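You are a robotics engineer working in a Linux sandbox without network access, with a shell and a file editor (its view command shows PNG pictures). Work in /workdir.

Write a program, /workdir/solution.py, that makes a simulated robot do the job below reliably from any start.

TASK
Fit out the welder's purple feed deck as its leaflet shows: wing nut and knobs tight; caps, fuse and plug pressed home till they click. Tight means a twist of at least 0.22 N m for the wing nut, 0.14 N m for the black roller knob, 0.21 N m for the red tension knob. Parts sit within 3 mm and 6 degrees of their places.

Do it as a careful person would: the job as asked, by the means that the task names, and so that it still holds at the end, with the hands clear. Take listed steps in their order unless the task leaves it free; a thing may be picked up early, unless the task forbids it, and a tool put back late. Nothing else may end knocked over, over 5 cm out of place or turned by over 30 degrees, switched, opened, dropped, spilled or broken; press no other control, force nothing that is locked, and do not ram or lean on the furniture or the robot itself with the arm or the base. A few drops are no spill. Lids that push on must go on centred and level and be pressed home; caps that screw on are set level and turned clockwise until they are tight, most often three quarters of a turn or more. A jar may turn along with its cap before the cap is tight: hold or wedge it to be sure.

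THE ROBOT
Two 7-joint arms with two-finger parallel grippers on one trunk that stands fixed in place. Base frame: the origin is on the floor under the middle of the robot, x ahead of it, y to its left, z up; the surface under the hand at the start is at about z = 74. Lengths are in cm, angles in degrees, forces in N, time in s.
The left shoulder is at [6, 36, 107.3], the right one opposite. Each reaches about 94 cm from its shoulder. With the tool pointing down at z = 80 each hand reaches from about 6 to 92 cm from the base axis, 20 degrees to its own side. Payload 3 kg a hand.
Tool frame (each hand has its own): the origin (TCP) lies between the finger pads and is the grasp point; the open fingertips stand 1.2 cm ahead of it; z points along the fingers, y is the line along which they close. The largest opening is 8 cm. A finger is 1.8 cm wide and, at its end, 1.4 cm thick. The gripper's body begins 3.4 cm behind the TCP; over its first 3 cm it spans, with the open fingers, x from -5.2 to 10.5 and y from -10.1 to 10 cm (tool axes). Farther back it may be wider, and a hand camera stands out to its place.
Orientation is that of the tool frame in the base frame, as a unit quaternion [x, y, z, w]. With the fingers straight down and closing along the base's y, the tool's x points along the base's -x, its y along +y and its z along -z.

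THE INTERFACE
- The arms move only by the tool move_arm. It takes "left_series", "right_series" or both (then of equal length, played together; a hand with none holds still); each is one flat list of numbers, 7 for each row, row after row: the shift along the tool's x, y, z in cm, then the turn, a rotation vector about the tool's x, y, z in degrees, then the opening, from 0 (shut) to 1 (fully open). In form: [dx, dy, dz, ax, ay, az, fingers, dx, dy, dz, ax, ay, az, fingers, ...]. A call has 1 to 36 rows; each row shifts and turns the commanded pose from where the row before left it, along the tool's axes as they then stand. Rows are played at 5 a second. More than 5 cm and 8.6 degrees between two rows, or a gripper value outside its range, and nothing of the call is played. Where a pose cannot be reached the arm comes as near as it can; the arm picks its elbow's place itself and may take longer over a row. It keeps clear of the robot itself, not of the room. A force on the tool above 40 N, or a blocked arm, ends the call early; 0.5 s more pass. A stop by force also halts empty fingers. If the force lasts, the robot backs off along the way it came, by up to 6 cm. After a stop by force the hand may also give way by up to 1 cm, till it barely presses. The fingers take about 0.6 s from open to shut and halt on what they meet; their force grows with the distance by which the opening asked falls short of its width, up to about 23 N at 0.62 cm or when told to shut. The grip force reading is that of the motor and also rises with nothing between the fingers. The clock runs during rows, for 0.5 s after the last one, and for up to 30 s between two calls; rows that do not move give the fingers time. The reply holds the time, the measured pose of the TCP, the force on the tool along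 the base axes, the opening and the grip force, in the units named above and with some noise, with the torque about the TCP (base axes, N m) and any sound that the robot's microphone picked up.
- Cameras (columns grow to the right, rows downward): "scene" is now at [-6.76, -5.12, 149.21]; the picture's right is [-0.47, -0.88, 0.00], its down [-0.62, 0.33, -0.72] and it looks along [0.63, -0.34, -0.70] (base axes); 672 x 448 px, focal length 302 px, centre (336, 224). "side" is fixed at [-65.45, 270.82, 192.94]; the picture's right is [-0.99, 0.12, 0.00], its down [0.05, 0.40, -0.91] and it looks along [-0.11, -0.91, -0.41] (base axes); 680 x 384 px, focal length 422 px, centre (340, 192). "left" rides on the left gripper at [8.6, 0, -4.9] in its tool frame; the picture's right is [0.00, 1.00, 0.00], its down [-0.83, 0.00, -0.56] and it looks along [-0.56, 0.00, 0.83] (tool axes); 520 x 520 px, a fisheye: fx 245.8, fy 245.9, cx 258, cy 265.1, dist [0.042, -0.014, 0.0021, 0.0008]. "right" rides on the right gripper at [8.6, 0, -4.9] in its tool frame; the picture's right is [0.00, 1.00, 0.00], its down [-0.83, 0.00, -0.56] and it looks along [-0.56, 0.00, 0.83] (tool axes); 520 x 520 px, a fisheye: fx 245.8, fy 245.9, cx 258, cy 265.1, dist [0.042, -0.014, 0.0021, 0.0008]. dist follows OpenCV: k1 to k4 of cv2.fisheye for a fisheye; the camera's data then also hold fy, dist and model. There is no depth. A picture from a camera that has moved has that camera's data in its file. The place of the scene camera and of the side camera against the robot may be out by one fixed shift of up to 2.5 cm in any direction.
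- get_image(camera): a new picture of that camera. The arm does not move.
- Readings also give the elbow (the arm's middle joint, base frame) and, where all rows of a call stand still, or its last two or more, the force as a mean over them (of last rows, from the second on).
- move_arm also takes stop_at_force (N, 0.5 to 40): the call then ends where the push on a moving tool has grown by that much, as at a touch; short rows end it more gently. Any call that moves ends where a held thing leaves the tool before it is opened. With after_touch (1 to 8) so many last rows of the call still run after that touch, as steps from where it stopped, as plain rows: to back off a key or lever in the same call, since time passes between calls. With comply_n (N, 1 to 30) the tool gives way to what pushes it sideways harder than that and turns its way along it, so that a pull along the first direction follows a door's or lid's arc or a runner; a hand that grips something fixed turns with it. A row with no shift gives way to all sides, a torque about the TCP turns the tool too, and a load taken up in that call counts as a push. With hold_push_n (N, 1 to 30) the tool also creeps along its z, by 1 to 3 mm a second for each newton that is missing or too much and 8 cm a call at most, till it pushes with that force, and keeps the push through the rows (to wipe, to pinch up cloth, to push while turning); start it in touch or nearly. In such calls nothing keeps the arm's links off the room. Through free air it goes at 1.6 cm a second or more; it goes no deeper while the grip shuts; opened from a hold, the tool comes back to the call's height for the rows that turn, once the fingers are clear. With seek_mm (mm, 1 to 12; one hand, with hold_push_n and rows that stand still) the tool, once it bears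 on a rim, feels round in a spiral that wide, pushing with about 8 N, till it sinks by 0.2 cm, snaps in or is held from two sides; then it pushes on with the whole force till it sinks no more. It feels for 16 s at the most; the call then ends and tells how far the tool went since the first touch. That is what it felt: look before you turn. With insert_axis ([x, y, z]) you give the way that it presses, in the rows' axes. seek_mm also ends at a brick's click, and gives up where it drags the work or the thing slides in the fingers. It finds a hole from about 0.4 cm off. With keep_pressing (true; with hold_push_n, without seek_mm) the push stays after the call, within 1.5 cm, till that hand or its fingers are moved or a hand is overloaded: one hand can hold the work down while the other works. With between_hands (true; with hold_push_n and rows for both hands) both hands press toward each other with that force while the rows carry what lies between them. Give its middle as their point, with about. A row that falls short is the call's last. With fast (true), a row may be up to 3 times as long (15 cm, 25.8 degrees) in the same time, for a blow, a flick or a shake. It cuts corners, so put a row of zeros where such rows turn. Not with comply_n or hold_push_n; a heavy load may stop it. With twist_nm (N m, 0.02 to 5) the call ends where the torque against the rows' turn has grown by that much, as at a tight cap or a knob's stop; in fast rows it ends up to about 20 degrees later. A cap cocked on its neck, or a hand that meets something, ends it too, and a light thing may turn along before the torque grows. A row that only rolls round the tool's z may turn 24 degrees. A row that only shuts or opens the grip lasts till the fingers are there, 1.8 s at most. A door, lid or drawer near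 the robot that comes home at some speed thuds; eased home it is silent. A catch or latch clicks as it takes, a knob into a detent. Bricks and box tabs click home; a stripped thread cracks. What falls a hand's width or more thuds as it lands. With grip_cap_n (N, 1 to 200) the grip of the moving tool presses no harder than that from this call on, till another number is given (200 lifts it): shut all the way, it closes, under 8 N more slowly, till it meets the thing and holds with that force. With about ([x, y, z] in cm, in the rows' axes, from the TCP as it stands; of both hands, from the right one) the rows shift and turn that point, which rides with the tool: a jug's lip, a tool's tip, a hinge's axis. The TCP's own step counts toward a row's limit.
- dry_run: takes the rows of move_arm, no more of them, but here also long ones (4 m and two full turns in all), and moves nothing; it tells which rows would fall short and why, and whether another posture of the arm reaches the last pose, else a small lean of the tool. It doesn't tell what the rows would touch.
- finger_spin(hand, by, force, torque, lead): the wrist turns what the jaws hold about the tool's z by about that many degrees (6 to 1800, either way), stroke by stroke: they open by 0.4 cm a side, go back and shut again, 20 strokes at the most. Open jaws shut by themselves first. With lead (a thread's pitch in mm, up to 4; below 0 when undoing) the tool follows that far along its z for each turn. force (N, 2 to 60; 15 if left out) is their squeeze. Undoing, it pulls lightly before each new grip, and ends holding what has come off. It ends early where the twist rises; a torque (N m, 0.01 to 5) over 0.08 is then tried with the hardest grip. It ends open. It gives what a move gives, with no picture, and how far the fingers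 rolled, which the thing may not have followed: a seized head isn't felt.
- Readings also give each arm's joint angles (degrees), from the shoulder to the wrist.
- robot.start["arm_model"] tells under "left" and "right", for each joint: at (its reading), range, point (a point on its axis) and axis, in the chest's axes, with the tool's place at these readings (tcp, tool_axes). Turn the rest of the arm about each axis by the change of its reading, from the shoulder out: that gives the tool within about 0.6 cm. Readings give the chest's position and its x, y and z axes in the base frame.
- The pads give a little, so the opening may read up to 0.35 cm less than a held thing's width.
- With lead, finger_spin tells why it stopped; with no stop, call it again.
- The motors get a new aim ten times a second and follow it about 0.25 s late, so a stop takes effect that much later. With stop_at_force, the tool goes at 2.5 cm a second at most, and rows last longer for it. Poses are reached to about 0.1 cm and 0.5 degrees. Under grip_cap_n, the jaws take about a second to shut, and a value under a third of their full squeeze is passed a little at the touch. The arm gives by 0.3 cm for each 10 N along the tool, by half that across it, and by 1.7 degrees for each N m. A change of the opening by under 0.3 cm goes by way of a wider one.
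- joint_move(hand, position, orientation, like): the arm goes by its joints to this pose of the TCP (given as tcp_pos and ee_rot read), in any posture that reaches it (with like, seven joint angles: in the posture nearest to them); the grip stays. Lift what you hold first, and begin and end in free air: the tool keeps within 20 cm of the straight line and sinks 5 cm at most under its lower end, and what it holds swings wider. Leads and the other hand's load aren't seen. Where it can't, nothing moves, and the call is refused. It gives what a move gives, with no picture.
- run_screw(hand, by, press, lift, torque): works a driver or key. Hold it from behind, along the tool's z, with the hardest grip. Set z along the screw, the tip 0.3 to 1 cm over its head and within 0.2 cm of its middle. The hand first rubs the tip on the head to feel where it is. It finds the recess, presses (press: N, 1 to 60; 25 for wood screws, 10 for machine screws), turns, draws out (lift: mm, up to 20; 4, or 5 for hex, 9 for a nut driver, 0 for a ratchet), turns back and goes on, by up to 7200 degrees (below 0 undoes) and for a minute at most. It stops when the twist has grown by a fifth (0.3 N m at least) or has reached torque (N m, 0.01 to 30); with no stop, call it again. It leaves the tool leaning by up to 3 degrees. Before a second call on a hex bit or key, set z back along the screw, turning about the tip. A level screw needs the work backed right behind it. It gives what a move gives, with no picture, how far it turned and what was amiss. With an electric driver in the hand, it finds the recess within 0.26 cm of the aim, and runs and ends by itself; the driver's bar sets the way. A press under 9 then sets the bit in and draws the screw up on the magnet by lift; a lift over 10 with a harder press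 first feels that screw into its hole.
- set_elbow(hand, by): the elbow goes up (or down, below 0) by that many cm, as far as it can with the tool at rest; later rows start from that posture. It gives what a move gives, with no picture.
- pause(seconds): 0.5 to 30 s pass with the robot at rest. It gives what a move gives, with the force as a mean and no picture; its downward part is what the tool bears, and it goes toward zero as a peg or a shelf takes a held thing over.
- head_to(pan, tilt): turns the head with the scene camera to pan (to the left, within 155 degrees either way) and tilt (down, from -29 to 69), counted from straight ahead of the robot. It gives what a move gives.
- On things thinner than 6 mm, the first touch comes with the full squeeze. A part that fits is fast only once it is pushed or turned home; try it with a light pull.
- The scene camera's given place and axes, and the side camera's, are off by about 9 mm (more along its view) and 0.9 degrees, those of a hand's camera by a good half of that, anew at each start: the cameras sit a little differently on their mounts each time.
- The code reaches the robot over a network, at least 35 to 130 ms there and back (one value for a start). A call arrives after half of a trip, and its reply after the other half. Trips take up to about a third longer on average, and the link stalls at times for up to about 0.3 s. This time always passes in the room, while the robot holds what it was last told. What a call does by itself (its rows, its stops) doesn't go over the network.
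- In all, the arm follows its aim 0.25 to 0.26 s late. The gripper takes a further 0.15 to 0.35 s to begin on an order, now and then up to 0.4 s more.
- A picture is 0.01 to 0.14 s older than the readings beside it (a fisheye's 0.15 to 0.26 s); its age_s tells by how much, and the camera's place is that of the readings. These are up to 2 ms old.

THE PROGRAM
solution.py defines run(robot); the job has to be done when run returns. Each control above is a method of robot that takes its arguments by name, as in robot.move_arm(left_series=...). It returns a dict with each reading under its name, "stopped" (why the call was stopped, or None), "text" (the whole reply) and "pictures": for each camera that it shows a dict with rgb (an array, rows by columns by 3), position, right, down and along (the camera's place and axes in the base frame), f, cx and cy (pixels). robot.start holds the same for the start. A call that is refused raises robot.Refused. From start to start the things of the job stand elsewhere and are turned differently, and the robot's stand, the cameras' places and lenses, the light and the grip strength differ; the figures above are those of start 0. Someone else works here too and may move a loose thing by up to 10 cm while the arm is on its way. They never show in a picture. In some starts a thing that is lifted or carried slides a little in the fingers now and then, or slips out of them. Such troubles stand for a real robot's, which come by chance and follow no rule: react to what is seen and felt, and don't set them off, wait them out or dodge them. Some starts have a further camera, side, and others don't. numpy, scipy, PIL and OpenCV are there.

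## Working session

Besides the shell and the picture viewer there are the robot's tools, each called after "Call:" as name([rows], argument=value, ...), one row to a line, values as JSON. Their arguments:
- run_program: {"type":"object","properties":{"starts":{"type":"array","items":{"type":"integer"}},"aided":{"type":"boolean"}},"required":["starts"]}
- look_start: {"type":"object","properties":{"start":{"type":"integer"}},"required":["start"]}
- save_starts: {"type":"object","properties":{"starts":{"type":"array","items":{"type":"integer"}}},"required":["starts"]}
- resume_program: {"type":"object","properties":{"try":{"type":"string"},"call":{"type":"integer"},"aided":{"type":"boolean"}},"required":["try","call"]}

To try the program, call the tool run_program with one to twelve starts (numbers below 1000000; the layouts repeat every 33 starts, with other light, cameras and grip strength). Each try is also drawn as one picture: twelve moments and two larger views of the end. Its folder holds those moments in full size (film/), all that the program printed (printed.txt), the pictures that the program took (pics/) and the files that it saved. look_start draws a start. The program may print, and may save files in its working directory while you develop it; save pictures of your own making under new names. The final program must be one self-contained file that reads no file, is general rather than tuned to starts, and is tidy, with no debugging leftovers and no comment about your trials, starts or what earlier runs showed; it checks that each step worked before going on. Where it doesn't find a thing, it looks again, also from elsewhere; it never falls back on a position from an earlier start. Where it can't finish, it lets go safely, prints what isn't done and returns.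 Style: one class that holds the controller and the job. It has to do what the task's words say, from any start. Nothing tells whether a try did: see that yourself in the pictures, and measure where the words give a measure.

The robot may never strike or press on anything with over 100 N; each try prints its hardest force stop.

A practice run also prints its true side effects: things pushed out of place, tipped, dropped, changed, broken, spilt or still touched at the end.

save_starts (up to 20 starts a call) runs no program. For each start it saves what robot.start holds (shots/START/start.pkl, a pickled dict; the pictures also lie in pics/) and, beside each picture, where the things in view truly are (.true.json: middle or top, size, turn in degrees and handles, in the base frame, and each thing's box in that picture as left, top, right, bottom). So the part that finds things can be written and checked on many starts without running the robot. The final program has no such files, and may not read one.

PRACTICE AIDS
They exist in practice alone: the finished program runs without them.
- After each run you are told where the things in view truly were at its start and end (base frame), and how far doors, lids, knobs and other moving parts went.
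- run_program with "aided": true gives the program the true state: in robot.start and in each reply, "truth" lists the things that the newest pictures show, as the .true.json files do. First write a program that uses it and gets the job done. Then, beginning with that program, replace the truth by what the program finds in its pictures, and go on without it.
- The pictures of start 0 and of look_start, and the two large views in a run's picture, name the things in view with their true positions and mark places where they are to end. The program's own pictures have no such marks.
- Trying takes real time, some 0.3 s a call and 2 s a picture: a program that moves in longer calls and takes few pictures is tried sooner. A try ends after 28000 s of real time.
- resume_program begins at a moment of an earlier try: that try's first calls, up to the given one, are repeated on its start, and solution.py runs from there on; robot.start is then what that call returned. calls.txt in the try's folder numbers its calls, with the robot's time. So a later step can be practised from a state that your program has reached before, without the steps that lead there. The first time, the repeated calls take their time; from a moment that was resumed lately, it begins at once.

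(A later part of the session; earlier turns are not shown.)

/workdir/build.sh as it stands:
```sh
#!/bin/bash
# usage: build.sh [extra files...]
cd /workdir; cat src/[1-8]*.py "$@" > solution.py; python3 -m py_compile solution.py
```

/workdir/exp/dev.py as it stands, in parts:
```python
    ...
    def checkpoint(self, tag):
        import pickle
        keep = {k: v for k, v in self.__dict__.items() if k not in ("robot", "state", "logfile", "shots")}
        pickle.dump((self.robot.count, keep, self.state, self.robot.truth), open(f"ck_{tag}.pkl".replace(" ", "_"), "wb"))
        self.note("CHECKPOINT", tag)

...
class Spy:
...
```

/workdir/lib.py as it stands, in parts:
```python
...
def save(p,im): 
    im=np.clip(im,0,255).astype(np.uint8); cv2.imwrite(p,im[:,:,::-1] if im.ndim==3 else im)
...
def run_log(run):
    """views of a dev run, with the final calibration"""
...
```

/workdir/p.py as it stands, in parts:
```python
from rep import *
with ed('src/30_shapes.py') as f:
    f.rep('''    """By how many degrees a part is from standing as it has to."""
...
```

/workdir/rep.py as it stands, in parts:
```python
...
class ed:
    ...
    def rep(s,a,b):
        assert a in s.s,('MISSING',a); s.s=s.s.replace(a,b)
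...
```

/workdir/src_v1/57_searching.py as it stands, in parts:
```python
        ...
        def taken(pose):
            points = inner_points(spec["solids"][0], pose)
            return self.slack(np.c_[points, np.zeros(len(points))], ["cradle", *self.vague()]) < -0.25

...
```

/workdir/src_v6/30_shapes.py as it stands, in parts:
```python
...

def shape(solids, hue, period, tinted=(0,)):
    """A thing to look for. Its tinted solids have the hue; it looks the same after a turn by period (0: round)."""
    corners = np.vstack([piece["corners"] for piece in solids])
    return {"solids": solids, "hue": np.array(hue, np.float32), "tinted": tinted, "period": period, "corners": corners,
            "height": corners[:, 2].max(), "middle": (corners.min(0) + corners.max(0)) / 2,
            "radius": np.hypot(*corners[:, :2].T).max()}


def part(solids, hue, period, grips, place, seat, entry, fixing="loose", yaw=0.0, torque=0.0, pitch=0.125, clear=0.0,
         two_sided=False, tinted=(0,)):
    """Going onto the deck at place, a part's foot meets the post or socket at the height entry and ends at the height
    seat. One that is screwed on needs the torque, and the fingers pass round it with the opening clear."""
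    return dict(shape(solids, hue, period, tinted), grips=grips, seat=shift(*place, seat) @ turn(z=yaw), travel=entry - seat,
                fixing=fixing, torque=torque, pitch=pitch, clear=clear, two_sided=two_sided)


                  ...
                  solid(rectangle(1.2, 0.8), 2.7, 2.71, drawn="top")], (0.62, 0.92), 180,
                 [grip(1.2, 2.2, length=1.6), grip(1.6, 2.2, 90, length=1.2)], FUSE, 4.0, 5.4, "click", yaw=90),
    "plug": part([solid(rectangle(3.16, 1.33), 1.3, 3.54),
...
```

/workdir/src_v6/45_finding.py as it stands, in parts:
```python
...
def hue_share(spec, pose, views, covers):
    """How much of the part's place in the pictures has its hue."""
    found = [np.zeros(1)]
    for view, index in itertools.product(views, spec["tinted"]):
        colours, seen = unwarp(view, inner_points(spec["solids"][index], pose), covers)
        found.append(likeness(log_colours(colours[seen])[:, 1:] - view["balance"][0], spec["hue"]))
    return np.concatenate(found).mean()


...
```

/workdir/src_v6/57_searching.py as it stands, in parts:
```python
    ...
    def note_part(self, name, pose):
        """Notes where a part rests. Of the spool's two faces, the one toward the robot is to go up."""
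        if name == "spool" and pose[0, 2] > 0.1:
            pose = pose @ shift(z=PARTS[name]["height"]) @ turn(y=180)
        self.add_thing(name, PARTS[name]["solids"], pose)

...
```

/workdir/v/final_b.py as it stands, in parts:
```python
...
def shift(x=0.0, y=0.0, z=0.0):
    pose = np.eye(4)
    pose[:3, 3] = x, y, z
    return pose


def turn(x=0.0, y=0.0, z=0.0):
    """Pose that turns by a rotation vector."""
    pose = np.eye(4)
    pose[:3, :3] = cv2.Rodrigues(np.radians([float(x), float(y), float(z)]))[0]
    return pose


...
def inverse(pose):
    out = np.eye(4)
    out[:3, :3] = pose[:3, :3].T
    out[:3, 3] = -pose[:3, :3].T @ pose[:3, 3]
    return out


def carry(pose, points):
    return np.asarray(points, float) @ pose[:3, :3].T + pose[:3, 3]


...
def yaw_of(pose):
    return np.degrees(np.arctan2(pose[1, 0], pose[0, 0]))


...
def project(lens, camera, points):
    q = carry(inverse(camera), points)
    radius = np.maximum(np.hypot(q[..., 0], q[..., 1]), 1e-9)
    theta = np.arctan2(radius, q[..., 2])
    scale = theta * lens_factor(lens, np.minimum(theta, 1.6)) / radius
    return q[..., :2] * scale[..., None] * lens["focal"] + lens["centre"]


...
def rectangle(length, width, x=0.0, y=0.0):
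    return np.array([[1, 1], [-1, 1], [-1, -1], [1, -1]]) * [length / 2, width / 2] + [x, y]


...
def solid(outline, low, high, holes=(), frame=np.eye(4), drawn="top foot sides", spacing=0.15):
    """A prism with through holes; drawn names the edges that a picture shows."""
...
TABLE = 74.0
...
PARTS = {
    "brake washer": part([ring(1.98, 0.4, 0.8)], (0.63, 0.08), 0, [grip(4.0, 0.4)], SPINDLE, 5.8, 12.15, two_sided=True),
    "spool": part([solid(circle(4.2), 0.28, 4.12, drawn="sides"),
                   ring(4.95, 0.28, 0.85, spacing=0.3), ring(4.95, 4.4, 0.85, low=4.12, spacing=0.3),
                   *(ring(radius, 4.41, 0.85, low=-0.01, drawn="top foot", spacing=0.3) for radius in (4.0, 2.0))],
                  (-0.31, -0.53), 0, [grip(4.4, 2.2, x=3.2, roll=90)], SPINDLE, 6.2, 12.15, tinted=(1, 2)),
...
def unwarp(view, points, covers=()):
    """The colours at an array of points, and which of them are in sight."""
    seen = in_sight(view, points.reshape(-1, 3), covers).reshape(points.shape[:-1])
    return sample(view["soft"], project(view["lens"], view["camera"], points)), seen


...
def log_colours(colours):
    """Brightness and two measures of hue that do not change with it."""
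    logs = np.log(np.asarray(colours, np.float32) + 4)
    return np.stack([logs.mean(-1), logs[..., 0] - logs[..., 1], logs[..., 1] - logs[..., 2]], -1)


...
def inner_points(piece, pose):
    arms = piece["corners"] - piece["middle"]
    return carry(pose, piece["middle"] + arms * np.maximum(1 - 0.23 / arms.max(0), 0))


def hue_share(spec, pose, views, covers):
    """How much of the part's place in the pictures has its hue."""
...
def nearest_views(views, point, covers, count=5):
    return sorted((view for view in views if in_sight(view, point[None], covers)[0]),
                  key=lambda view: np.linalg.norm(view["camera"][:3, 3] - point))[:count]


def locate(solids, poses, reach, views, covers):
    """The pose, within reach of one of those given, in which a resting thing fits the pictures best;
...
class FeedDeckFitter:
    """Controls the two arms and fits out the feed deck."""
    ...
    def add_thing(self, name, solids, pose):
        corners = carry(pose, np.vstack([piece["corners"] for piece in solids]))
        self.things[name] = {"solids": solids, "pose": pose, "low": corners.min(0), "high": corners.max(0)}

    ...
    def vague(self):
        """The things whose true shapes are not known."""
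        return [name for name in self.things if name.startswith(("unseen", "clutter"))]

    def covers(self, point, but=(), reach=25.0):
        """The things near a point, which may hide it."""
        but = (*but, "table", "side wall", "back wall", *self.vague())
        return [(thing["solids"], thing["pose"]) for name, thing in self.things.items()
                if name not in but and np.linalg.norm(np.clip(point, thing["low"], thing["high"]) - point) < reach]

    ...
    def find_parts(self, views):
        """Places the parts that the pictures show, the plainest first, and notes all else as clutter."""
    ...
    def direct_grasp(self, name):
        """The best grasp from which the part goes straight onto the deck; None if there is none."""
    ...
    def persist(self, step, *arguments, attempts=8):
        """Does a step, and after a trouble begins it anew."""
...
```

```bash
cd /workdir && cat exp/r9.py resume.txt; echo ----; cat exp/quiet.py; echo ----; cat exp/r6.py; echo ----; cat exp/dev.py | head -120; echo ----; cat offj.py | head -60; ls runs/050_start138 runs/050_start138/pics | head -30; ls runs/050_start138/pics | wc -l
```

```text
def run(robot):
    import glob, pickle
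    def near(p):
        s = pickle.load(open(p, "rb"))[2]
        return abs(s["time"] - robot.start["time"]) / 100 + sum(np.abs(s[h + "_tcp_pos"] - np.array(robot.start[h + "_tcp_pos"])).sum() for h in HANDS)
    p = min([p for line in open("/workdir/resume.txt") for p in glob.glob("/workdir/runs/" + line.split()[0])], key=near); print(p, near(p))
    j = FeedDeckFitter.resumed(robot, p); j.state = robot.start
    if "wall" in j.things: j.things["side wall"] = j.things.pop("wall"); j.add_thing("back wall", WALL, j.on_deck(45.4))
    todo = [n for n in PARTS if n not in j.mounted]; j.mounted += todo[COUNT:] * 0
    try:
        for name in todo[:COUNT]: j.persist(j.fit, name, attempts=2)
    except Failure as e: print("FAILED", e)


COUNT = 1
046_start26/ck_flat.pkl
046_start14/ck_flat.pkl
046_start31/ck_flat.pkl
046_start17/ck_flat.pkl
----

    def spy(self, hand, name):
        pass
----


def run(robot):
    FeedDeckFitter(Spy(robot)).run()
----

    def note(self, *words, view=None, hand=None, level=0):
        if level: return
        import pickle
        if not hasattr(self, "logfile"):
            self.logfile = open("log.txt", "w"); self.shots = []
            np.set_printoptions(precision=2, suppress=True, linewidth=200)
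        if view is not None:
            held = self.held[hand] and dict(self.held[hand])
            self.shots.append(dict(hand=hand, tool=view["tool"], nominal=shift(*-self.offset[hand])@view["nominal"], opening=self.width(hand), time=self.state["time"], held=held,
                                   things={n: t["pose"] for n, t in self.things.items()}, truth=getattr(self.robot, "truth", None) and dict(self.robot.truth)))
            words = ("picture", len(self.shots) - 1, hand, view["tool"][:3, 3], "yaw", split_turn(view["tool"])[1], "tip", np.linalg.norm(split_turn(view["tool"])[0]))
            pickle.dump(dict(shots=self.shots, mount=self.mount, offset=self.offset, balance=self.balance, things={n: t["pose"] for n, t in self.things.items()}), open("log.pkl", "wb"))
        self.logfile.write(f"[{getattr(self.robot, 'count', 0)}] {self.state['time']:.1f} " + " ".join(f"{w:.2f}" if isinstance(w, (float, np.floating)) else str(w) for w in words) + "\n"); self.logfile.flush()

    def checkpoint(self, tag):
        import pickle
        keep = {k: v for k, v in self.__dict__.items() if k not in ("robot", "state", "logfile", "shots")}
        pickle.dump((self.robot.count, keep, self.state, self.robot.truth), open(f"ck_{tag}.pkl".replace(" ", "_"), "wb"))
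        self.note("CHECKPOINT", tag)

    @classmethod
    def resumed(cls, robot, path):
        import pickle
        self = cls.__new__(cls)
        self.robot = Spy(robot)
        self.robot.count, keep, self.state, self.robot.truth = pickle.load(open(path, "rb"))
        self.last_seen = {}; self.laid = {}; self.mounted = []; self.spurned = []; self.heard = []; self.bumps = 0
        self.__dict__.update(keep)
        for t in self.things.values():
            for p in t["solids"]: p["middle"] = p["corners"].mean(0); p["size"] = np.linalg.norm(p["corners"] - p["middle"], axis=1).max() + .2
        return self

    def tell(self, hand, *words):
        s = self.state
        self.note(*words, "| at", (inverse(self.on_deck()) @ self.pose(hand))[:3, 3], "yaw", split_turn(self.pose(hand))[1], "F", self.force(hand), "T", np.array(s[hand + "_ft_torque"]), "w", float(self.width(hand)),
                  float(s[hand + "_finger_force"]), s.get("stopped"), s.get("sound", ""))

    def true(self, name):
        t = self.robot.truth.get({v: k for k, v in NAMES.items()}[name])
        return t and (carry(inverse(self.on_deck()), [*t["centre"][:2], t["foot_top_z"][0]]), t["yaw"], t["tilt"])

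    def true_miss(self, name, pose):
        t = self.robot.truth.get({v: k for k, v in NAMES.items()}[name])
        return t and (np.array(t["centre"]) - carry(pose, PARTS[name]["middle"]), t["tilt"])


NAMES={'brake washer':'brake washer','blue wire spool':'spool','spool washer':'spool washer','spool collar':'collar','drive roller':'drive roller','inlet guide':'inlet guide','outlet guide':'outlet guide','pressure arm':'pressure arm','idler bearing':'idler bearing','wing nut':'wing nut','black roller knob':'black knob','yellow bearing cap':'yellow cap','green pivot cap':'green cap','red tension knob':'red knob','orange fuse':'fuse','polarity plug':'plug'}


def true_pose(t):
    n=NAMES[t['name']]; p=shift(*t['centre'][:2],t['foot_top_z'][0])@turn(z=t['yaw'])
    if n=='spool' and t['tilt']>45: p=shift(*t['centre'])@turn(y=-90)@shift(z=-2.2)
    if n=='pressure arm': p=p@shift(y=.55)
    return p


class Spy:
    def __init__(self, robot):
        self.inner, self.count, self.truth, self.Refused, self.start = robot, 0, {}, robot.Refused, robot.start
        self.keep(robot.start); self.file = open("replies.txt", "w")

    def keep(self, reply):
        for t in reply.get("truth") or []:
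            self.truth[t["name"]] = t

    def __getattr__(self, name):
        def call(**arguments):
            self.count += 1
            reply = getattr(self.inner, name)(**arguments)
            self.keep(reply)
            extra = [l for l in reply["text"].split("\n") if not l.startswith(("left_", "right_", "chest", "head", "time"))]
            hand = arguments.get("hand") or ("left" if "left_series" in arguments else "right")
            extra = [f"J{np.round(reply.get(hand + '_joint angles', [])).astype(int).tolist()}"] + [l for l in extra if "allow a turn" not in l]
            self.file.write(f"[{self.count}] {name} { {k: (len(v) // 7 if 'series' in k else v) for k, v in arguments.items() if k not in ('like', 'orientation', 'position')} } {' '.join(extra)[:400] if name != 'get_image' else ''}\n"); self.file.flush()
            return reply
        return call
----
"""offline job object with survey views"""
from lib import *
import lib,types
src=''.join(open(f).read() for f in sorted(glob.glob('/workdir/src/[4-8]*.py')) if f>'/workdir/src/49')
exec(compile(src,'cls','exec'),lib.__dict__); FeedDeckFitter=lib.FeedDeckFitter
np.set_printoptions(precision=2)
def job(run,level=0):
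    V,deck,leaf,T,A=survey_of(run); d=(glob.glob(f'/workdir/data/{run}')+glob.glob(f'/workdir/runs/{run}'))[0]
    j=FeedDeckFitter.__new__(FeedDeckFitter); n,keep,j.state,_=pickle.load(open(d+'/ck_surveyed.pkl','rb')); j.__dict__.update(keep); j.relief=None
    wall=j.things['wall']; j.things={}; j.add_thing('deck',DECK,deck); j.add_thing("table", [solid(rectangle(110, 300), -5, 0, drawn="")], shift(75, 0, TABLE)); j.add_thing("unseen", [solid(rectangle(110, 300), 0, 10.6, drawn="")], shift(75, 0, TABLE))
    j.add_thing('wall',[solid(rectangle(20, 300, 10), -TABLE, 150, drawn="")],wall['pose'])
    for i,l in enumerate(leaf): j.add_thing(f'leaflet {i}',*l)
    j.lines=[]
    def note(*w,level=0,**k):
        j.lines.append(w)
        if level<=j.level: print(*[f'{x:.2f}' if isinstance(x,float) else x for x in w])
    j.level=level; j.note=note; j.T=T
    j.true_miss=lambda n,p:(np.array(T[n]['centre'])-carry(p,PARTS[n]['middle']))
    return j,V,A
runs/050_start138:
calls.txt
film
film.png
pics
printed.txt
solution.py

runs/050_start138/pics:
000_left.json
000_left.png
000_right.json
000_right.png
000_scene.json
000_scene.png
000_side.json
000_side.png
002_right.json
002_right.png
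004_left.json
004_left.png
009_right.json
009_right.png
013_right.json
013_right.png
017_right.json
017_right.png
020_right.json
020_right.png
024_right.json
274
```

```bash
cd /workdir && for s in 137 139 141; do echo == $s; grep -n "passed its limit" runs/050_start$s/replies.txt | cut -c1-260; done; head -c 1500 runs/050_start138/replies.txt; tail -70 runs/050_start138/calls.txt | cut -c1-110 | head -50
```

```text
== 137
== 139
== 141
888 1516.9 s get_image
889 1521.4 s move_arm
890 1522.1 s move_arm
891 1522.2 s get_image
892 1526.4 s move_arm
893 1527.1 s move_arm
894 1527.2 s get_image
895 1530.3 s joint_move
896 1534.5 s move_arm
897 1537.9 s move_arm
898 1538.7 s move_arm
899 1538.7 s get_image
900 1572.9 s move_arm
901 1574.3 s move_arm
902 1575.1 s move_arm
903 1575.2 s get_image
904 1577.4 s joint_move
905 1580.0 s move_arm
906 1580.8 s move_arm
907 1580.8 s get_image
908 1585.3 s move_arm
909 1586.1 s move_arm
910 1586.1 s get_image
911 1590.3 s move_arm
912 1591.1 s move_arm
913 1591.2 s get_image
914 1594.1 s joint_move
915 1598.5 s move_arm
916 1601.9 s move_arm
917 1602.7 s move_arm
918 1602.8 s get_image
919 1637.0 s move_arm
920 1638.4 s move_arm
921 1639.2 s move_arm
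922 1639.2 s get_image
923 1641.5 s joint_move
924 1644.1 s move_arm
925 1644.9 s move_arm
926 1644.9 s get_image
927 1649.4 s move_arm
928 1650.2 s move_arm
929 1650.3 s get_image
930 1654.4 s move_arm
931 1655.2 s move_arm
932 1655.3 s get_image
933 1658.2 s joint_move
934 1662.6 s move_arm
935 1666.0 s move_arm
936 1666.8 s move_arm
937 1666.8 s get_imagegrep: runs/050_start137/replies.txt: No such file or directory
grep: runs/050_start139/replies.txt: No such file or directory
grep: runs/050_start141/replies.txt: No such file or directory
head: cannot open 'runs/050_start138/replies.txt' for reading: No such file or directory
```

```bash
cd /workdir && cat runs/039_start105/printed.txt; ls -d runs/*_start6 runs/*_start105 runs/*_start39 runs/*_start72 data/*_start6 2>/dev/null; ls runs/040_start11*/ | grep ck_ | head -30; python3 - <<'E'
from PIL import Image
import glob
fs=sorted(glob.glob('/workdir/runs/050_start138/pics/*_right.png')+glob.glob('/workdir/runs/050_start138/pics/*_left.png'))
fs=[f for f in fs if int(f.split('/')[-1].split('_')[0])>=770]
print([f.split('/')[-1] for f in fs])
fs=[f for f in fs if 903<=int(f.split('/')[-1].split('_')[0])<=918]
im=Image.new('RGB',(520*3,520*2))
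for i,f in enumerate(fs[:6]): im.paste(Image.open(f),(520*(i%3),520*(i//3)))
im.save('/workdir/v/a.png')
E
```

```text
Trying again: the wing nut is not where it was.
All parts are fitted.
data/032_start6
runs/032_start6
runs/039_start105
ck_black_knob.pkl
ck_brake_washer.pkl
ck_collar.pkl
ck_drive_roller.pkl
ck_fuse.pkl
ck_green_cap.pkl
ck_idler_bearing.pkl
ck_inlet_guide.pkl
ck_lost_collar220.pkl
ck_outlet_guide.pkl
ck_plug.pkl
ck_pressure_arm.pkl
ck_red_knob.pkl
ck_spool.pkl
ck_spool_washer.pkl
ck_surveyed.pkl
ck_wing_nut.pkl
ck_yellow_cap.pkl
ck_black_knob.pkl
ck_brake_washer.pkl
ck_collar.pkl
ck_drive_roller.pkl
ck_fuse.pkl
ck_green_cap.pkl
ck_idler_bearing.pkl
ck_inlet_guide.pkl
ck_lost_inlet_guide477.pkl
ck_lost_outlet_guide550.pkl
ck_lost_pressure_arm610.pkl
ck_lost_wing_nut223.pkl
['1001_right.png', '1005_right.png', '1009_right.png', '1012_right.png', '1016_right.png', '1020_right.png', '867_right.png', '870_right.png', '873_right.png', '876_right.png', '879_right.png', '884_right.png', '889_right.png', '893_right.png', '896_right.png', '899_right.png', '904_right.png', '908_right.png', '913_right.png', '916_right.png', '920_right.png', '924_right.png', '927_right.png', '931_right.png', '934_right.png', '939_right.png', '943_right.png', '946_right.png', '950_right.png', '953_right.png', '956_right.png', '961_right.png', '966_right.png', '970_right.png', '973_right.png', '976_right.png', '981_right.png', '985_right.png', '989_right.png', '992_right.png', '995_right.png']
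```

View /workdir/v/a.png

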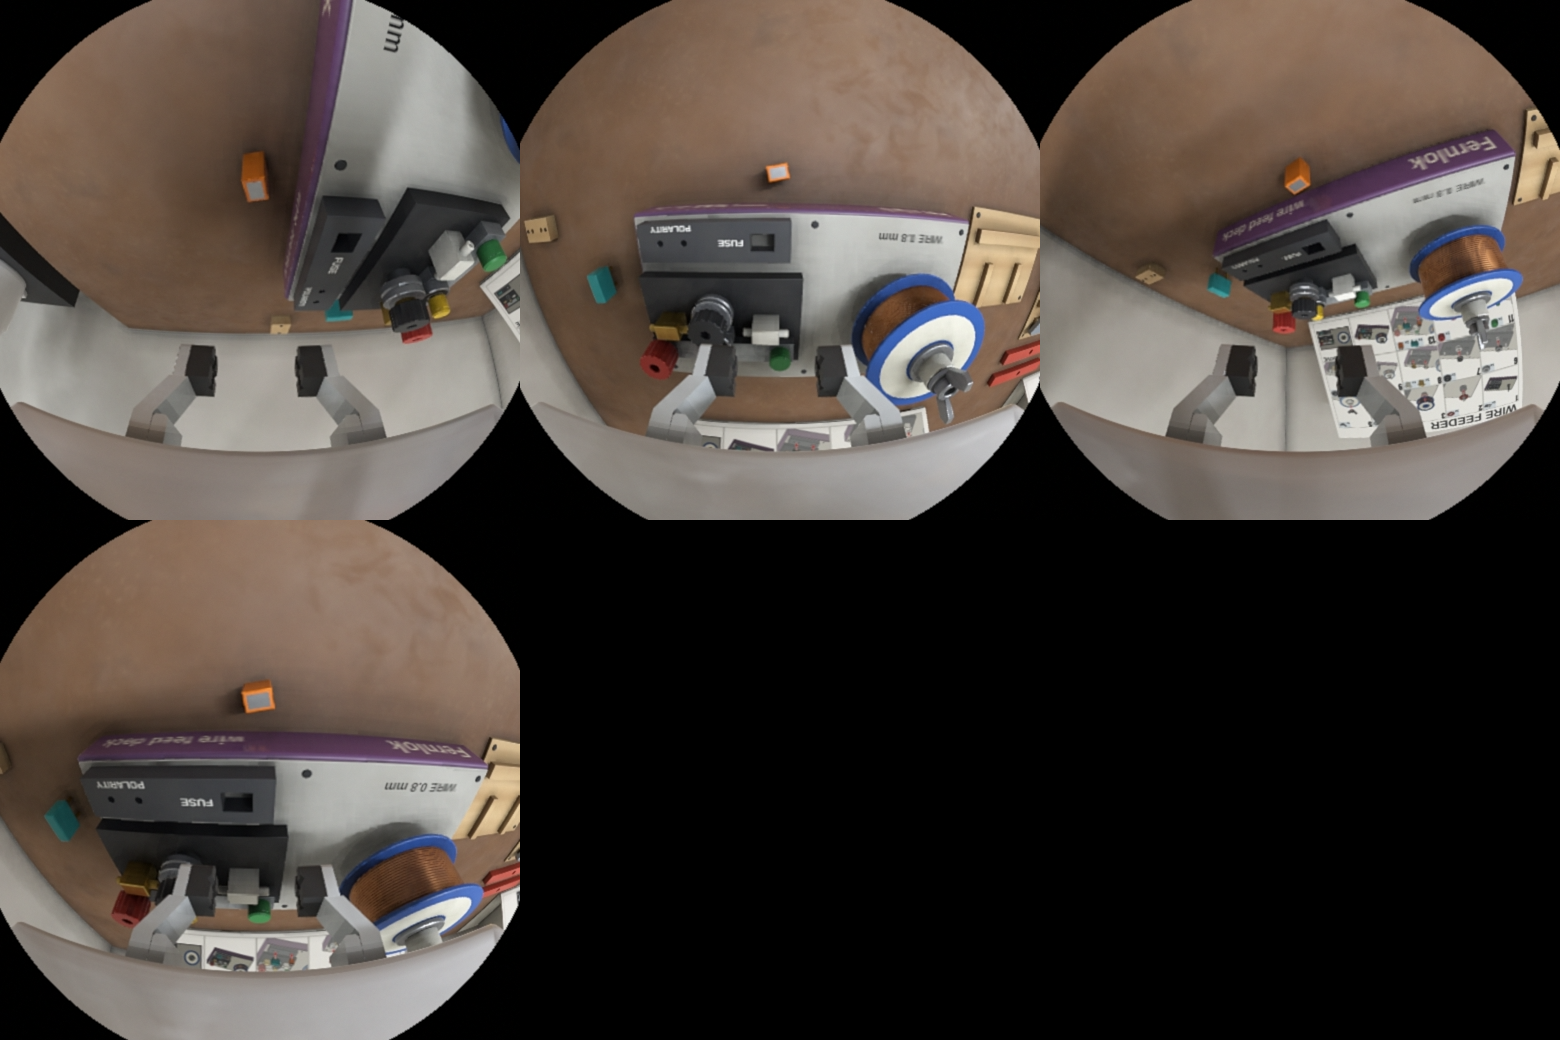

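```bash
cd /workdir && cat > exp/r10.py <<'E'


def run(robot):
    j = FeedDeckFitter(Spy(robot))
    views = j.persist(j.survey, attempts=3)
    j.checkpoint("views")
    import pickle; pickle.dump([{k: v for k, v in view.items() if k != "grain"} for view in views], open("views.pkl", "wb"))
    j.find_parts(views)
    j.checkpoint("surveyed")
    print("missing", [n for n in PARTS if n not in j.things], {n: np.round(p, 1).tolist() for n, p in j.last_seen.items()})
    for n, t in j.things.items():
        if n.startswith(("clutter", "fuse", "plug", "holder")) and t["low"][1] < 10: print(n, np.round(t["low"], 1), np.round(t["high"], 1))
E
./build.sh exp/quiet.py exp/dev.py exp/r10.py; grep -n "clutter" src/*.py | cut -c1-170
```

```text
src/45_finding.py:193:def clutter(chart, known):
src/55_looking.py:14:        return [name for name in self.things if name.startswith(("unseen", "clutter"))]
src/57_searching.py:89:        """Places the parts that the pictures show, the plainest first, and notes all else as clutter."""
src/57_searching.py:115:        for number, block in enumerate(clutter(chart, known)):
src/57_searching.py:116:            self.add_thing(f"clutter {number}", [block], chart["corner"])
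```

Call:
run_program(starts=[138])

```text
start 138: the program ran to its end; ended at 106 s after 71 calls; force stops 0; side effects: none; picture: runs/051_start138/film.png
truly, at the start (base frame, cm): brake washer middle [53.2, 8.5, 75.5], turned -90.0 degrees; blue wire spool middle [59.3, 4.5, 79.5], turned -90.0 degrees; spool washer middle [52.9, 0.7, 75.5], turned -94.0 degrees; spool collar middle [80.3, 4.7, 74.7], turned 55.0 degrees; drive roller middle [73.9, -29.8, 74.6], turned 13.0 degrees; inlet guide middle [72.2, -50.1, 75.6], turned 57.0 degrees; outlet guide middle [81.9, -48.8, 75.6], turned -97.0 degrees; pressure arm middle [41.3, -30.6, 75.3], turned -73.0 degrees; idler bearing middle [69.1, -40.5, 74.4], turned 73.0 degrees; wing nut middle [67.8, 12.6, 75.2], turned -137.0 degrees; black roller knob middle [32.5, -35.3, 74.9], turned 85.0 degrees; yellow bearing cap middle [80.1, -40.7, 74.6], turned -110.0 degrees; green pivot cap middle [44.6, -47.4, 74.6], turned 12.0 degrees; red tension knob middle [62.1, -45.7, 75.3], turned -90.0 degrees; orange fuse middle [48.6, -23.7, 75.3], turned 100.0 degrees; polarity plug middle [58.4, -41.8, 75.8], turned -175.0 degrees
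truly, at the end (base frame, cm): brake washer middle [53.2, 8.5, 75.5], turned -90.0 degrees; blue wire spool middle [59.3, 4.5, 79.5], turned -90.0 degrees; spool washer middle [52.9, 0.7, 75.5], turned -94.0 degrees; spool collar middle [80.3, 4.7, 74.7], turned 55.0 degrees; drive roller middle [73.9, -29.8, 74.6], turned 13.0 degrees; inlet guide middle [72.2, -50.1, 75.6], turned 57.0 degrees; outlet guide middle [81.9, -48.8, 75.6], turned -97.0 degrees; pressure arm middle [41.3, -30.6, 75.3], turned -73.0 degrees; idler bearing middle [69.1, -40.5, 74.4], turned 73.0 degrees; wing nut middle [67.8, 12.6, 75.2], turned -137.0 degrees; black roller knob middle [32.5, -35.3, 74.9], turned 85.0 degrees; green pivot cap middle [44.6, -47.4, 74.6], turned 12.0 degrees; red tension knob middle [62.1, -45.7, 75.3], turned -90.0 degrees; orange fuse middle [48.6, -23.7, 75.3], turned 100.0 degrees; polarity plug middle [58.4, -41.8, 75.8], turned -175.0 degrees; corner gusset middle [67.3, 21.8, 75.6], turned -90.0 degrees
missing ['fuse'] {'fuse': [48.5, -23.8, 75.4]}
plug [ 56.7 -42.7  74. ] [ 60.  -41.1  77.5]
holder [ 50.8 -54.5  74. ] [ 53.6 -49.7  75.5]
clutter 0 [ 47.8 -25.1  74. ] [ 49.5 -22.9  77.6]
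```

```bash
cd /workdir && cat > t80.py <<'E'
from offj import *
import glob,pickle
n=0
for p in sorted(glob.glob('runs/04[0-9]_*/ck_surveyed.pkl')+glob.glob('runs/03[0-9]_*/ck_surveyed.pkl')):
    c,keep,state,truth=pickle.load(open(p,'rb')); T=keep['things']; n+=1
    if 'deck' not in T: continue
    d=inverse(T['deck']['pose'])
    cl=[(np.round(carry(d,(t['low']+t['high'])/2)[:2],1).tolist(),np.round(t['high']-t['low'],1).tolist()) for k,t in T.items() if k.startswith('clutter') and carry(d,(t['low']+t['high'])/2)[1]<33]
    miss=[k for k in PARTS if k not in T]
    if cl or miss: print(p.split('/')[1],miss,cl)
print(n)
E
python3 t80.py | cut -c1-230
cat > t81.py <<'E'
from offj import *
import pickle
def load(p):
    j=FeedDeckFitter.__new__(FeedDeckFitter); n,keep,j.state,_=pickle.load(open(p,'rb')); j.__dict__.update(keep); j.note=lambda *a,**k:None; return j
j=load('runs/051_start138/ck_surveyed.pkl'); V=pickle.load(open('runs/051_start138/views.pkl','rb'))
spec=PARTS['fuse']; pose=shift(48.6,-23.7,74)@turn(z=100); mid=carry(pose,spec['middle']); covers=j.covers(mid)
views=nearest_views(V,mid,covers)
for yaw in (100,10):
    p,share=locate(spec['solids'],[shift(48.6,-23.7,74)@turn(z=yaw+a) for a in (-7,0,7)],0.8,views,covers); print(p[:3,3],yaw_of(p),share,hue_share(spec,p,views,covers),[hue_share(spec,p,[v],covers) for v in views])
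from PIL import Image
im=Image.new('RGB',(1500,300))
for i,v in enumerate(views):
    x,y=project(v['lens'],v['camera'],mid).astype(int); im.paste(Image.fromarray(v['rgb']).crop((x-40,y-40,x+40,y+40)).resize((300,300)),(300*i,0))
    print(log_colours(unwarp(v,inner_points(spec['solids'][0],pose),covers)[0])[:,1:].mean(0)-v['balance'][0])
im.save('v/a.png')
E
python3 t81.py
```

```text
031_start26 ['fuse'] [([9.3, -30.7], [3.9, 3.9, 3.6])]
040_start112 [] [([-19.4, 32.8], [8.2, 8.2, 6.0]), ([-14.9, 27.4], [4.6, 2.8, 6.0]), ([-15.9, 31.3], [4.5, 6.8, 6.0])]
71
[ 48.52 -23.76  74.  ] 100.42559459408243 0.7428115015974441 0.3512600956618837 [np.float64(0.27656191310638356), np.float64(0.20961028816560023), np.float64(0.4726226147678163), np.float64(0.25392612272601883), np.float64(0.3874639414716512)]
[ 48.27 -23.62  74.  ] 10.172399436023875 0.4276315789473684 0.25788102741950214 [np.float64(0.01379439657062499), np.float64(0.1525021315153156), np.float64(0.47070190200692097), np.float64(0.25353616882704144), np.float64(0.260839215790232)]
[0.34 0.36]
[0.38 0.43]
[0.65 0.66]
[0.43 0.34]
[0.52 0.44]
```

View /workdir/v/a.png

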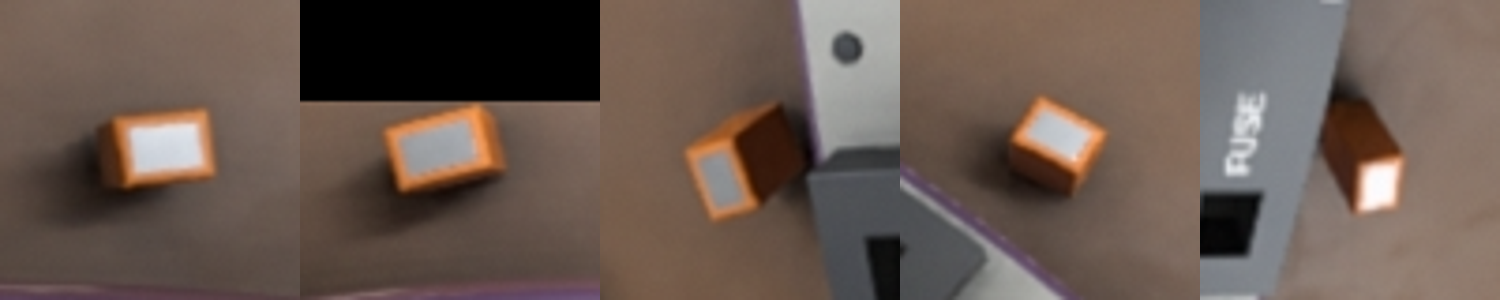

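```bash
cd /workdir && python3 - <<'E'
from rep import *
with ed('src/30_shapes.py') as f:
    f.rep('''def shape(solids, hue, period, tinted=(0,)):
    """A thing to look for. Its tinted solids have the hue; it looks the same after a turn by period (0: round)."""
    corners = np.vstack([piece["corners"] for piece in solids])
    return {"solids": solids, "hue": np.array(hue, np.float32), "tinted": tinted, "period": period, "corners": corners,
''','''def shape(solids, hue, period, tinted=(0,), labels=()):
    """A thing to look for. Its tinted solids have the hue, but for where its labels cover them.
    It looks the same after a turn by period (0: round)."""
    corners = np.vstack([piece["corners"] for piece in solids])
    return {"solids": solids, "hue": np.array(hue, np.float32), "tinted": [solids[index] for index in tinted],
            "labels": [solids[index] for index in labels], "period": period, "corners": corners,
''')
    f.rep("two_sided=False, tinted=(0,)):","two_sided=False, **looks):")
    f.rep("dict(shape(solids, hue, period, tinted), grips","dict(shape(solids, hue, period, **looks), grips")
    f.rep('''FUSE, 4.0, 5.4, "click", yaw=90),''','''FUSE, 4.0, 5.4, "click", yaw=90, labels=(2,)),''')
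with ed('src/45_finding.py') as f:
    f.rep('''    for view, index in itertools.product(views, spec["tinted"]):
        colours, seen = unwarp(view, inner_points(spec["solids"][index], pose), covers)
''','''    for view, piece in itertools.product(views, spec["tinted"]):
        colours, seen = unwarp(view, inner_points(piece, pose), [*covers, (spec["labels"], pose)])
''')
with ed('src/57_searching.py') as f:
    f.rep('''        """Notes where a part rests. Of the spool's two faces, the one toward the robot is to go up."""
''','''        """Notes where a part rests, in place of the clutter for which it may have been taken.
        Of the spool's two faces, the one toward the robot is to go up."""
        middle = carry(pose, PARTS[name]["middle"])
        for other in self.vague():
            low, high = self.things[other]["low"], self.things[other]["high"]
            if other != "unseen" and np.hypot(*((low + high) / 2 - middle)[:2]) < PARTS[name]["radius"] + 1:
                del self.things[other]
''')
E
grep -n '"tinted"' src/*.py | cut -c1-150; python3 t81.py | head -2
cat > t82.py <<'E'
from offj import *
import pickle
def load(p):
    j=FeedDeckFitter.__new__(FeedDeckFitter); n,keep,j.state,_=pickle.load(open(p,'rb')); j.__dict__.update(keep); j.note=lambda *a,**k:None; j.true_miss=lambda *a:None; return j
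j=load('runs/051_start138/ck_surveyed.pkl'); j.note_part('fuse',shift(48.55,-23.75,74)@turn(z=100)); print([k for k in j.things if k.startswith('clutter')][:3])
g=j.direct_grasp('fuse'); print(g and (g['hand'],g['cost']))
j=load('runs/051_start138/ck_views.pkl'); V=pickle.load(open('runs/051_start138/views.pkl','rb')); j.checkpoint=lambda *a:None
j.find_parts(V); print([n for n in PARTS if n not in j.things], j.things['fuse']['pose'][:3,3])
E
python3 t82.py; ls t7*.py; head -30 t75.py
```

```text
src/30_shapes.py:54:    return {"solids": solids, "hue": np.array(hue, np.float32), "tinted": [solids[index] for index in tinted],
src/45_finding.py:116:    for view, piece in itertools.product(views, spec["tinted"]):
[ 48.52 -23.76  74.  ] 100.42559459408243 0.7428115015974441 0.4498460724717006 [np.float64(0.49710583686828613), np.float64(0.26941931354148047), np.float64(0.4726226147678163), np.float64(0.3263935829911913), np.float64(0.4356564157642424)]
[ 48.27 -23.62  74.  ] 10.172399436023875 0.4276315789473684 0.32627017349004744 [np.float64(0.01431596726179123), np.float64(0.17102325148880482), np.float64(0.5295116566121578), np.float64(0.3253947022770132), np.float64(0.260839215790232)]
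['clutter 1', 'clutter 2', 'clutter 3']
('right', np.float64(26.433333333333337))
[] [ 48.52 -23.76  74.  ]
t7.py
t70.py
t71.py
t72.py
t73.py
t74.py
t75.py
t76.py
t77.py
from offj import *
import os
import re
def jobat(run):
    V,L=run_log(run); j=FeedDeckFitter.__new__(FeedDeckFitter); n,keep,j.state,_=pickle.load(open(f'data/{run}/ck_surveyed.pkl','rb')); j.laid={}; j.mounted=[]; j.__dict__.update(keep)
    j.note=(lambda *a,**k:print(*[f'{x:.2f}' if isinstance(x,(float,np.floating)) else x for x in a])) if os.environ.get('V') else (lambda *a,**k:None)
    for t in j.things.values():
        for p in t["solids"]: p["middle"] = p["corners"].mean(0); p["size"] = np.linalg.norm(p["corners"] - p["middle"], axis=1).max() + .2
    return j,V
def tm(v,p):
    t=v['truth']['blue wire spool']; return np.array(t['centre'])-carry(p,PARTS['spool']['middle']),t['tilt'],round(tilt_of(p),1)
if sys.argv[1]=='survey':
  for run in sys.argv[2:]:
    j,V=jobat(run); S=list(itertools.takewhile(lambda v:v['held'] is None and 'spool' not in v['things'],V)); old=j.things['spool']['pose']
    j.things={n:t for n,t in j.things.items() if n not in PARTS and not n.startswith(('clutter','cradle','holder'))}
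    ch=j.chart(S,j.on_deck(2,5)[:3,3],80,94); t0=time.time()
    p,m=j.sight_spool(ch); print(run,round(m,2),p is not None and (*tm(S[-1],p),round(np.degrees(np.arccos(abs(p[:3,2]@old[:3,2]))),1)),round(time.time()-t0),flush=True)
else:
  for run in sys.argv[1:]:
    j,V=jobat(run); j.things.pop('spool'); times=[]; k=0
    for line in open(f'data/{run}/log.txt'):
        m=re.match(r'\[(\d+)\] ([\d.]+) (\w+) ?(.*)',line)
        if not m: continue
        c,t,kind,rest=m.groups()
        if kind in('CHECKPOINT','POST'): times=[]
        if kind=='picture': times.append(float(t))
        if kind=='SEARCH':
            m=re.match(r'([a-z ]+) \[([^\]]*)\] (\d+) ([\d.]+)',rest)
            views=[v for v in V if any(abs(v['time']-x)<.06 for x in times)]; times=[]
            if m[1]!='spool' or not views: continue
```

```bash
cd /workdir && nproc && cat > t83.py <<'E'
from offj import *
NAMES={'brake washer':'brake washer','blue wire spool':'spool','spool washer':'spool washer','spool collar':'collar','drive roller':'drive roller','inlet guide':'inlet guide','outlet guide':'outlet guide','pressure arm':'pressure arm','idler bearing':'idler bearing','wing nut':'wing nut','black roller knob':'black knob','yellow bearing cap':'yellow cap','green pivot cap':'green cap','red tension knob':'red knob','orange fuse':'fuse','polarity plug':'plug'}
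for run in sys.argv[1:]:
    V,L=run_log(run); j=FeedDeckFitter.__new__(FeedDeckFitter); n,keep,j.state,truth=pickle.load(open(f'data/{run}/ck_surveyed.pkl','rb')); j.laid={}; j.mounted=[]; j.__dict__.update(keep)
    j.note=lambda *a,**k:None; j.true_miss=lambda *a:None; j.checkpoint=lambda *a:None
    for t in j.things.values():
        for p in t["solids"]: p["middle"] = p["corners"].mean(0); p["size"] = np.linalg.norm(p["corners"] - p["middle"], axis=1).max() + .2
    S=list(itertools.takewhile(lambda v:v['held'] is None and 'spool' not in v['things'],V))
    j.things={n:t for n,t in j.things.items() if n not in PARTS and not n.startswith(('clutter','cradle','holder'))}
    j.add_thing("unseen", [solid(rectangle(110, 300), 0, 10.6, drawn="")], shift(75, 0, TABLE))
    j.find_parts(S)
    err={NAMES[k]:np.hypot(*(np.array(t['centre'])-carry(j.things[NAMES[k]]['pose'],PARTS[NAMES[k]]['middle']))[:2]) for k,t in truth.items() if k in NAMES and NAMES[k] in j.things}
    print(run,[n for n in PARTS if n not in j.things],{k:round(v,1) for k,v in err.items() if v>.4},len(err),flush=True)
E
./build.sh exp/quiet.py exp/dev.py exp/r6.py; (ls data | grep -E '^(031_start26|040|041)' | OMP_NUM_THREADS=1 xargs -P2 -n2 python3 t83.py > v/o1.txt 2>&1 &) ; sleep 1
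```

```text
2
```

Call:
run_program(starts=[137,139,141,138])

```text
start 137: the program ran to its end; ended at 1815 s after 1106 calls; force stops 1, the hardest at 40 N; side effects: none; picture: runs/052_start137/film.png
truly, at the start (base frame, cm): brake washer middle [53.2, 8.5, 75.5], turned -90.0 degrees; blue wire spool middle [59.3, 4.5, 79.5], turned -90.0 degrees; spool washer middle [52.6, 0.6, 75.5], turned -88.0 degrees; spool collar middle [68.3, -1.7, 74.7], turned -123.0 degrees; drive roller middle [43.4, -16.1, 74.6], turned -126.0 degrees; inlet guide middle [32.6, -33.5, 75.6], turned -88.0 degrees; outlet guide middle [68.9, -55.3, 75.6], turned -64.0 degrees; pressure arm middle [65.3, -42.2, 75.3], turned -19.0 degrees; idler bearing middle [76.5, -47.3, 74.4], turned -135.0 degrees; wing nut middle [39.9, 8.6, 75.2], turned -148.0 degrees; black roller knob middle [38.9, -49.5, 74.9], turned 118.0 degrees; yellow bearing cap middle [45.2, -34.5, 74.6], turned -142.0 degrees; green pivot cap middle [40.0, -42.6, 74.6], turned 32.0 degrees; red tension knob middle [73.9, -34.1, 75.3], turned -177.0 degrees; orange fuse middle [87.0, -40.2, 75.3], turned 99.0 degrees; polarity plug middle [50.7, -48.2, 75.8], turned 58.0 degrees
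truly, at the end (base frame, cm): blue wire spool middle [60.2, -12.7, 82.4], turned 0.0 degrees; spool washer middle [60.2, -12.8, 84.8], turned -148.0 degrees; spool collar middle [60.2, -12.8, 85.7], turned -128.0 degrees; drive roller middle [58.5, -28.5, 80.6], turned -90.0 degrees; inlet guide middle [60.0, -24.5, 79.6], turned -90.0 degrees; outlet guide middle [60.1, -32.3, 79.6], turned 90.0 degrees; pressure arm middle [62.0, -28.5, 80.5], turned -90.0 degrees; wing nut middle [60.2, -12.8, 87.6], turned 28.0 degrees; black roller knob middle [58.5, -28.5, 82.1], turned -152.0 degrees; green pivot cap middle [62.5, -23.5, 80.9], turned 30.0 degrees; red tension knob middle [62.5, -33.5, 81.5], turned -70.0 degrees; orange fuse middle [53.3, -24.8, 79.3], turned -90.0 degrees; polarity plug middle [53.3, -31.4, 80.0], turned 90.0 degrees; stop pin middle [52.7, 31.0, 76.9], turned -90.0 degrees; stop pin middle [52.7, 25.8, 76.9], turned -90.0 degrees; stop pin middle [57.9, 31.0, 76.9], turned -90.0 degrees
Trying again: the brake washer slipped out of the fingers.
Trying again: the collar is not where it was.
Trying again: the outlet guide does not go onto its place.
All parts are fitted.

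start 139: the program ran to its end; ended at 1613 s after 1029 calls; force stops 0; side effects: none; picture: runs/052_start139/film.png
truly, at the start (base frame, cm): brake washer middle [52.8, 8.1, 75.5], turned -89.0 degrees; blue wire spool middle [59.3, 4.5, 79.5], turned -90.0 degrees; spool washer middle [53.3, 2.2, 75.5], turned -90.0 degrees; spool collar middle [75.2, -28.4, 74.7], turned 46.0 degrees; drive roller middle [42.5, -17.5, 74.6], turned 156.0 degrees; inlet guide middle [75.6, -45.6, 75.6], turned -86.0 degrees; outlet guide middle [83.0, -56.7, 75.6], turned -113.0 degrees; pressure arm middle [38.9, -26.7, 75.3], turned 3.0 degrees; idler bearing middle [73.5, -35.9, 74.4], turned -45.0 degrees; wing nut middle [78.5, 4.5, 75.2], turned 54.0 degrees; black roller knob middle [41.0, -43.2, 74.9], turned -140.0 degrees; yellow bearing cap middle [65.0, -58.1, 74.6], turned 12.0 degrees; green pivot cap middle [47.0, -53.4, 74.6], turned -77.0 degrees; red tension knob middle [54.1, -44.9, 75.3], turned -102.0 degrees; orange fuse middle [46.4, -38.3, 75.3], turned 123.0 degrees; polarity plug middle [78.3, -51.1, 75.8], turned -177.0 degrees
truly, at the end (base frame, cm): blue wire spool middle [60.1, -12.7, 82.4], turned -2.0 degrees; spool washer middle [60.1, -12.7, 84.8], turned -13.0 degrees; spool collar middle [60.1, -12.7, 85.7], turned 61.0 degrees; drive roller middle [58.5, -28.4, 80.6], turned -180.0 degrees; inlet guide middle [60.0, -24.5, 79.6], turned 91.0 degrees; outlet guide middle [60.0, -32.3, 79.6], turned 90.0 degrees; pressure arm middle [61.9, -28.4, 80.5], turned -90.0 degrees; wing nut middle [60.1, -12.7, 87.6], turned -8.0 degrees; black roller knob middle [58.5, -28.4, 82.1], turned -29.0 degrees; yellow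 bearing cap middle [61.3, -28.4, 81.8], turned 77.0 degrees; green pivot cap middle [62.4, -23.4, 80.9], turned -18.0 degrees; red tension knob middle [62.5, -33.4, 81.5], turned 0.0 degrees; orange fuse middle [53.2, -24.8, 79.3], turned -89.0 degrees; polarity plug middle [53.3, -31.4, 80.0], turned -90.0 degrees; stop pin middle [52.7, 31.0, 76.9], turned -90.0 degrees; stop pin middle [52.7, 25.8, 76.9], turned -90.0 degrees
Trying again: the drive roller slipped out of the fingers.
Trying again: the red knob is not where it was.
All parts are fitted.

start 141: the program ran to its end; ended at 1201 s after 767 calls; force stops 0; side effects: none; picture: runs/052_start141/film.png
truly, at the start (base frame, cm): brake washer middle [53.2, 8.5, 75.5], turned -90.0 degrees; blue wire spool middle [59.3, 4.5, 79.5], turned -90.0 degrees; spool washer middle [53.2, 1.7, 75.5], turned -88.0 degrees; spool collar middle [46.8, -15.7, 74.7], turned -38.0 degrees; drive roller middle [39.9, -29.0, 74.6], turned 162.0 degrees; inlet guide middle [71.8, -10.2, 75.6], turned 73.0 degrees; outlet guide middle [86.9, -41.4, 75.6], turned -69.0 degrees; pressure arm middle [70.3, -48.5, 75.3], turned -101.0 degrees; idler bearing middle [41.9, -16.0, 74.4], turned -177.0 degrees; wing nut middle [73.3, 3.3, 75.2], turned -118.0 degrees; black roller knob middle [68.8, -38.9, 74.9], turned 69.0 degrees; yellow bearing cap middle [71.4, -23.8, 74.6], turned 125.0 degrees; green pivot cap middle [94.3, -40.7, 74.6], turned 109.0 degrees; red tension knob middle [72.6, -16.5, 75.3], turned -36.0 degrees; orange fuse middle [44.7, -31.3, 75.3], turned -70.0 degrees; polarity plug middle [76.2, -28.0, 75.8], turned -81.0 degrees
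truly, at the end (base frame, cm): blue wire spool middle [60.2, -12.8, 82.4], turned -1.0 degrees; spool washer middle [60.1, -12.8, 84.8], turned -13.0 degrees; spool collar middle [60.1, -12.8, 85.7], turned -24.0 degrees; drive roller middle [58.4, -28.5, 80.6], turned -180.0 degrees; inlet guide middle [59.9, -24.6, 79.6], turned -90.0 degrees; outlet guide middle [60.0, -32.4, 79.6], turned -90.0 degrees; pressure arm middle [61.9, -28.5, 80.5], turned -90.0 degrees; wing nut middle [60.2, -12.8, 87.6], turned -19.0 degrees; black roller knob middle [58.4, -28.5, 82.1], turned -172.0 degrees; green pivot cap middle [62.5, -23.5, 80.9], turned -72.0 degrees; red tension knob middle [62.4, -33.5, 81.5], turned 60.0 degrees; orange fuse middle [53.2, -24.8, 79.3], turned 90.0 degrees; polarity plug middle [53.2, -31.4, 80.0], turned -90.0 degrees; stop pin middle [52.7, 31.0, 76.9], turned -90.0 degrees; stop pin middle [52.7, 25.8, 76.9], turned -90.0 degrees; stop pin middle [57.9, 31.0, 76.9], turned -90.0 degrees
All parts are fitted.

start 138: the program ran to its end; ended at 1375 s after 873 calls; force stops 0; side effects: none; picture: runs/052_start138/film.png
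truly, at the start (base frame, cm): brake washer middle [53.2, 8.5, 75.5], turned -90.0 degrees; blue wire spool middle [59.3, 4.5, 79.5], turned -90.0 degrees; spool washer middle [52.9, 0.7, 75.5], turned -94.0 degrees; spool collar middle [80.3, 4.7, 74.7], turned 55.0 degrees; drive roller middle [73.9, -29.8, 74.6], turned 13.0 degrees; inlet guide middle [72.2, -50.1, 75.6], turned 57.0 degrees; outlet guide middle [81.9, -48.8, 75.6], turned -97.0 degrees; pressure arm middle [41.3, -30.6, 75.3], turned -73.0 degrees; idler bearing middle [69.1, -40.5, 74.4], turned 73.0 degrees; wing nut middle [67.8, 12.6, 75.2], turned -137.0 degrees; black roller knob middle [32.5, -35.3, 74.9], turned 85.0 degrees; yellow bearing cap middle [80.1, -40.7, 74.6], turned -110.0 degrees; green pivot cap middle [44.6, -47.4, 74.6], turned 12.0 degrees; red tension knob middle [62.1, -45.7, 75.3], turned -90.0 degrees; orange fuse middle [48.6, -23.7, 75.3], turned 100.0 degrees; polarity plug middle [58.4, -41.8, 75.8], turned -175.0 degrees
truly, at the end (base frame, cm): blue wire spool middle [60.2, -12.8, 82.4], turned 1.0 degrees; spool washer middle [60.2, -12.8, 84.8], turned -140.0 degrees; spool collar middle [60.2, -12.8, 85.7], turned 70.0 degrees; drive roller middle [58.5, -28.5, 80.6], turned 0.0 degrees; inlet guide middle [59.9, -24.6, 79.6], turned -90.0 degrees; outlet guide middle [59.9, -32.4, 79.6], turned -90.0 degrees; pressure arm middle [61.9, -28.5, 80.5], turned -90.0 degrees; wing nut middle [60.2, -12.8, 87.6], turned -19.0 degrees; black roller knob middle [58.4, -28.5, 82.1], turned 118.0 degrees; green pivot cap middle [62.4, -23.5, 81.0], turned -3.0 degrees; red tension knob middle [62.4, -33.5, 81.5], turned 22.0 degrees; orange fuse middle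 [53.2, -24.8, 79.3], turned 90.0 degrees; polarity plug middle [53.2, -31.4, 80.0], turned -90.0 degrees; stop pin middle [52.7, 31.0, 76.9], turned -90.0 degrees; stop pin middle [52.7, 25.8, 76.9], turned -90.0 degrees; stop pin middle [57.9, 31.0, 76.9], turned -90.0 degrees
Trying again: the left hand finds no way to the black knob.
All parts are fitted.
```

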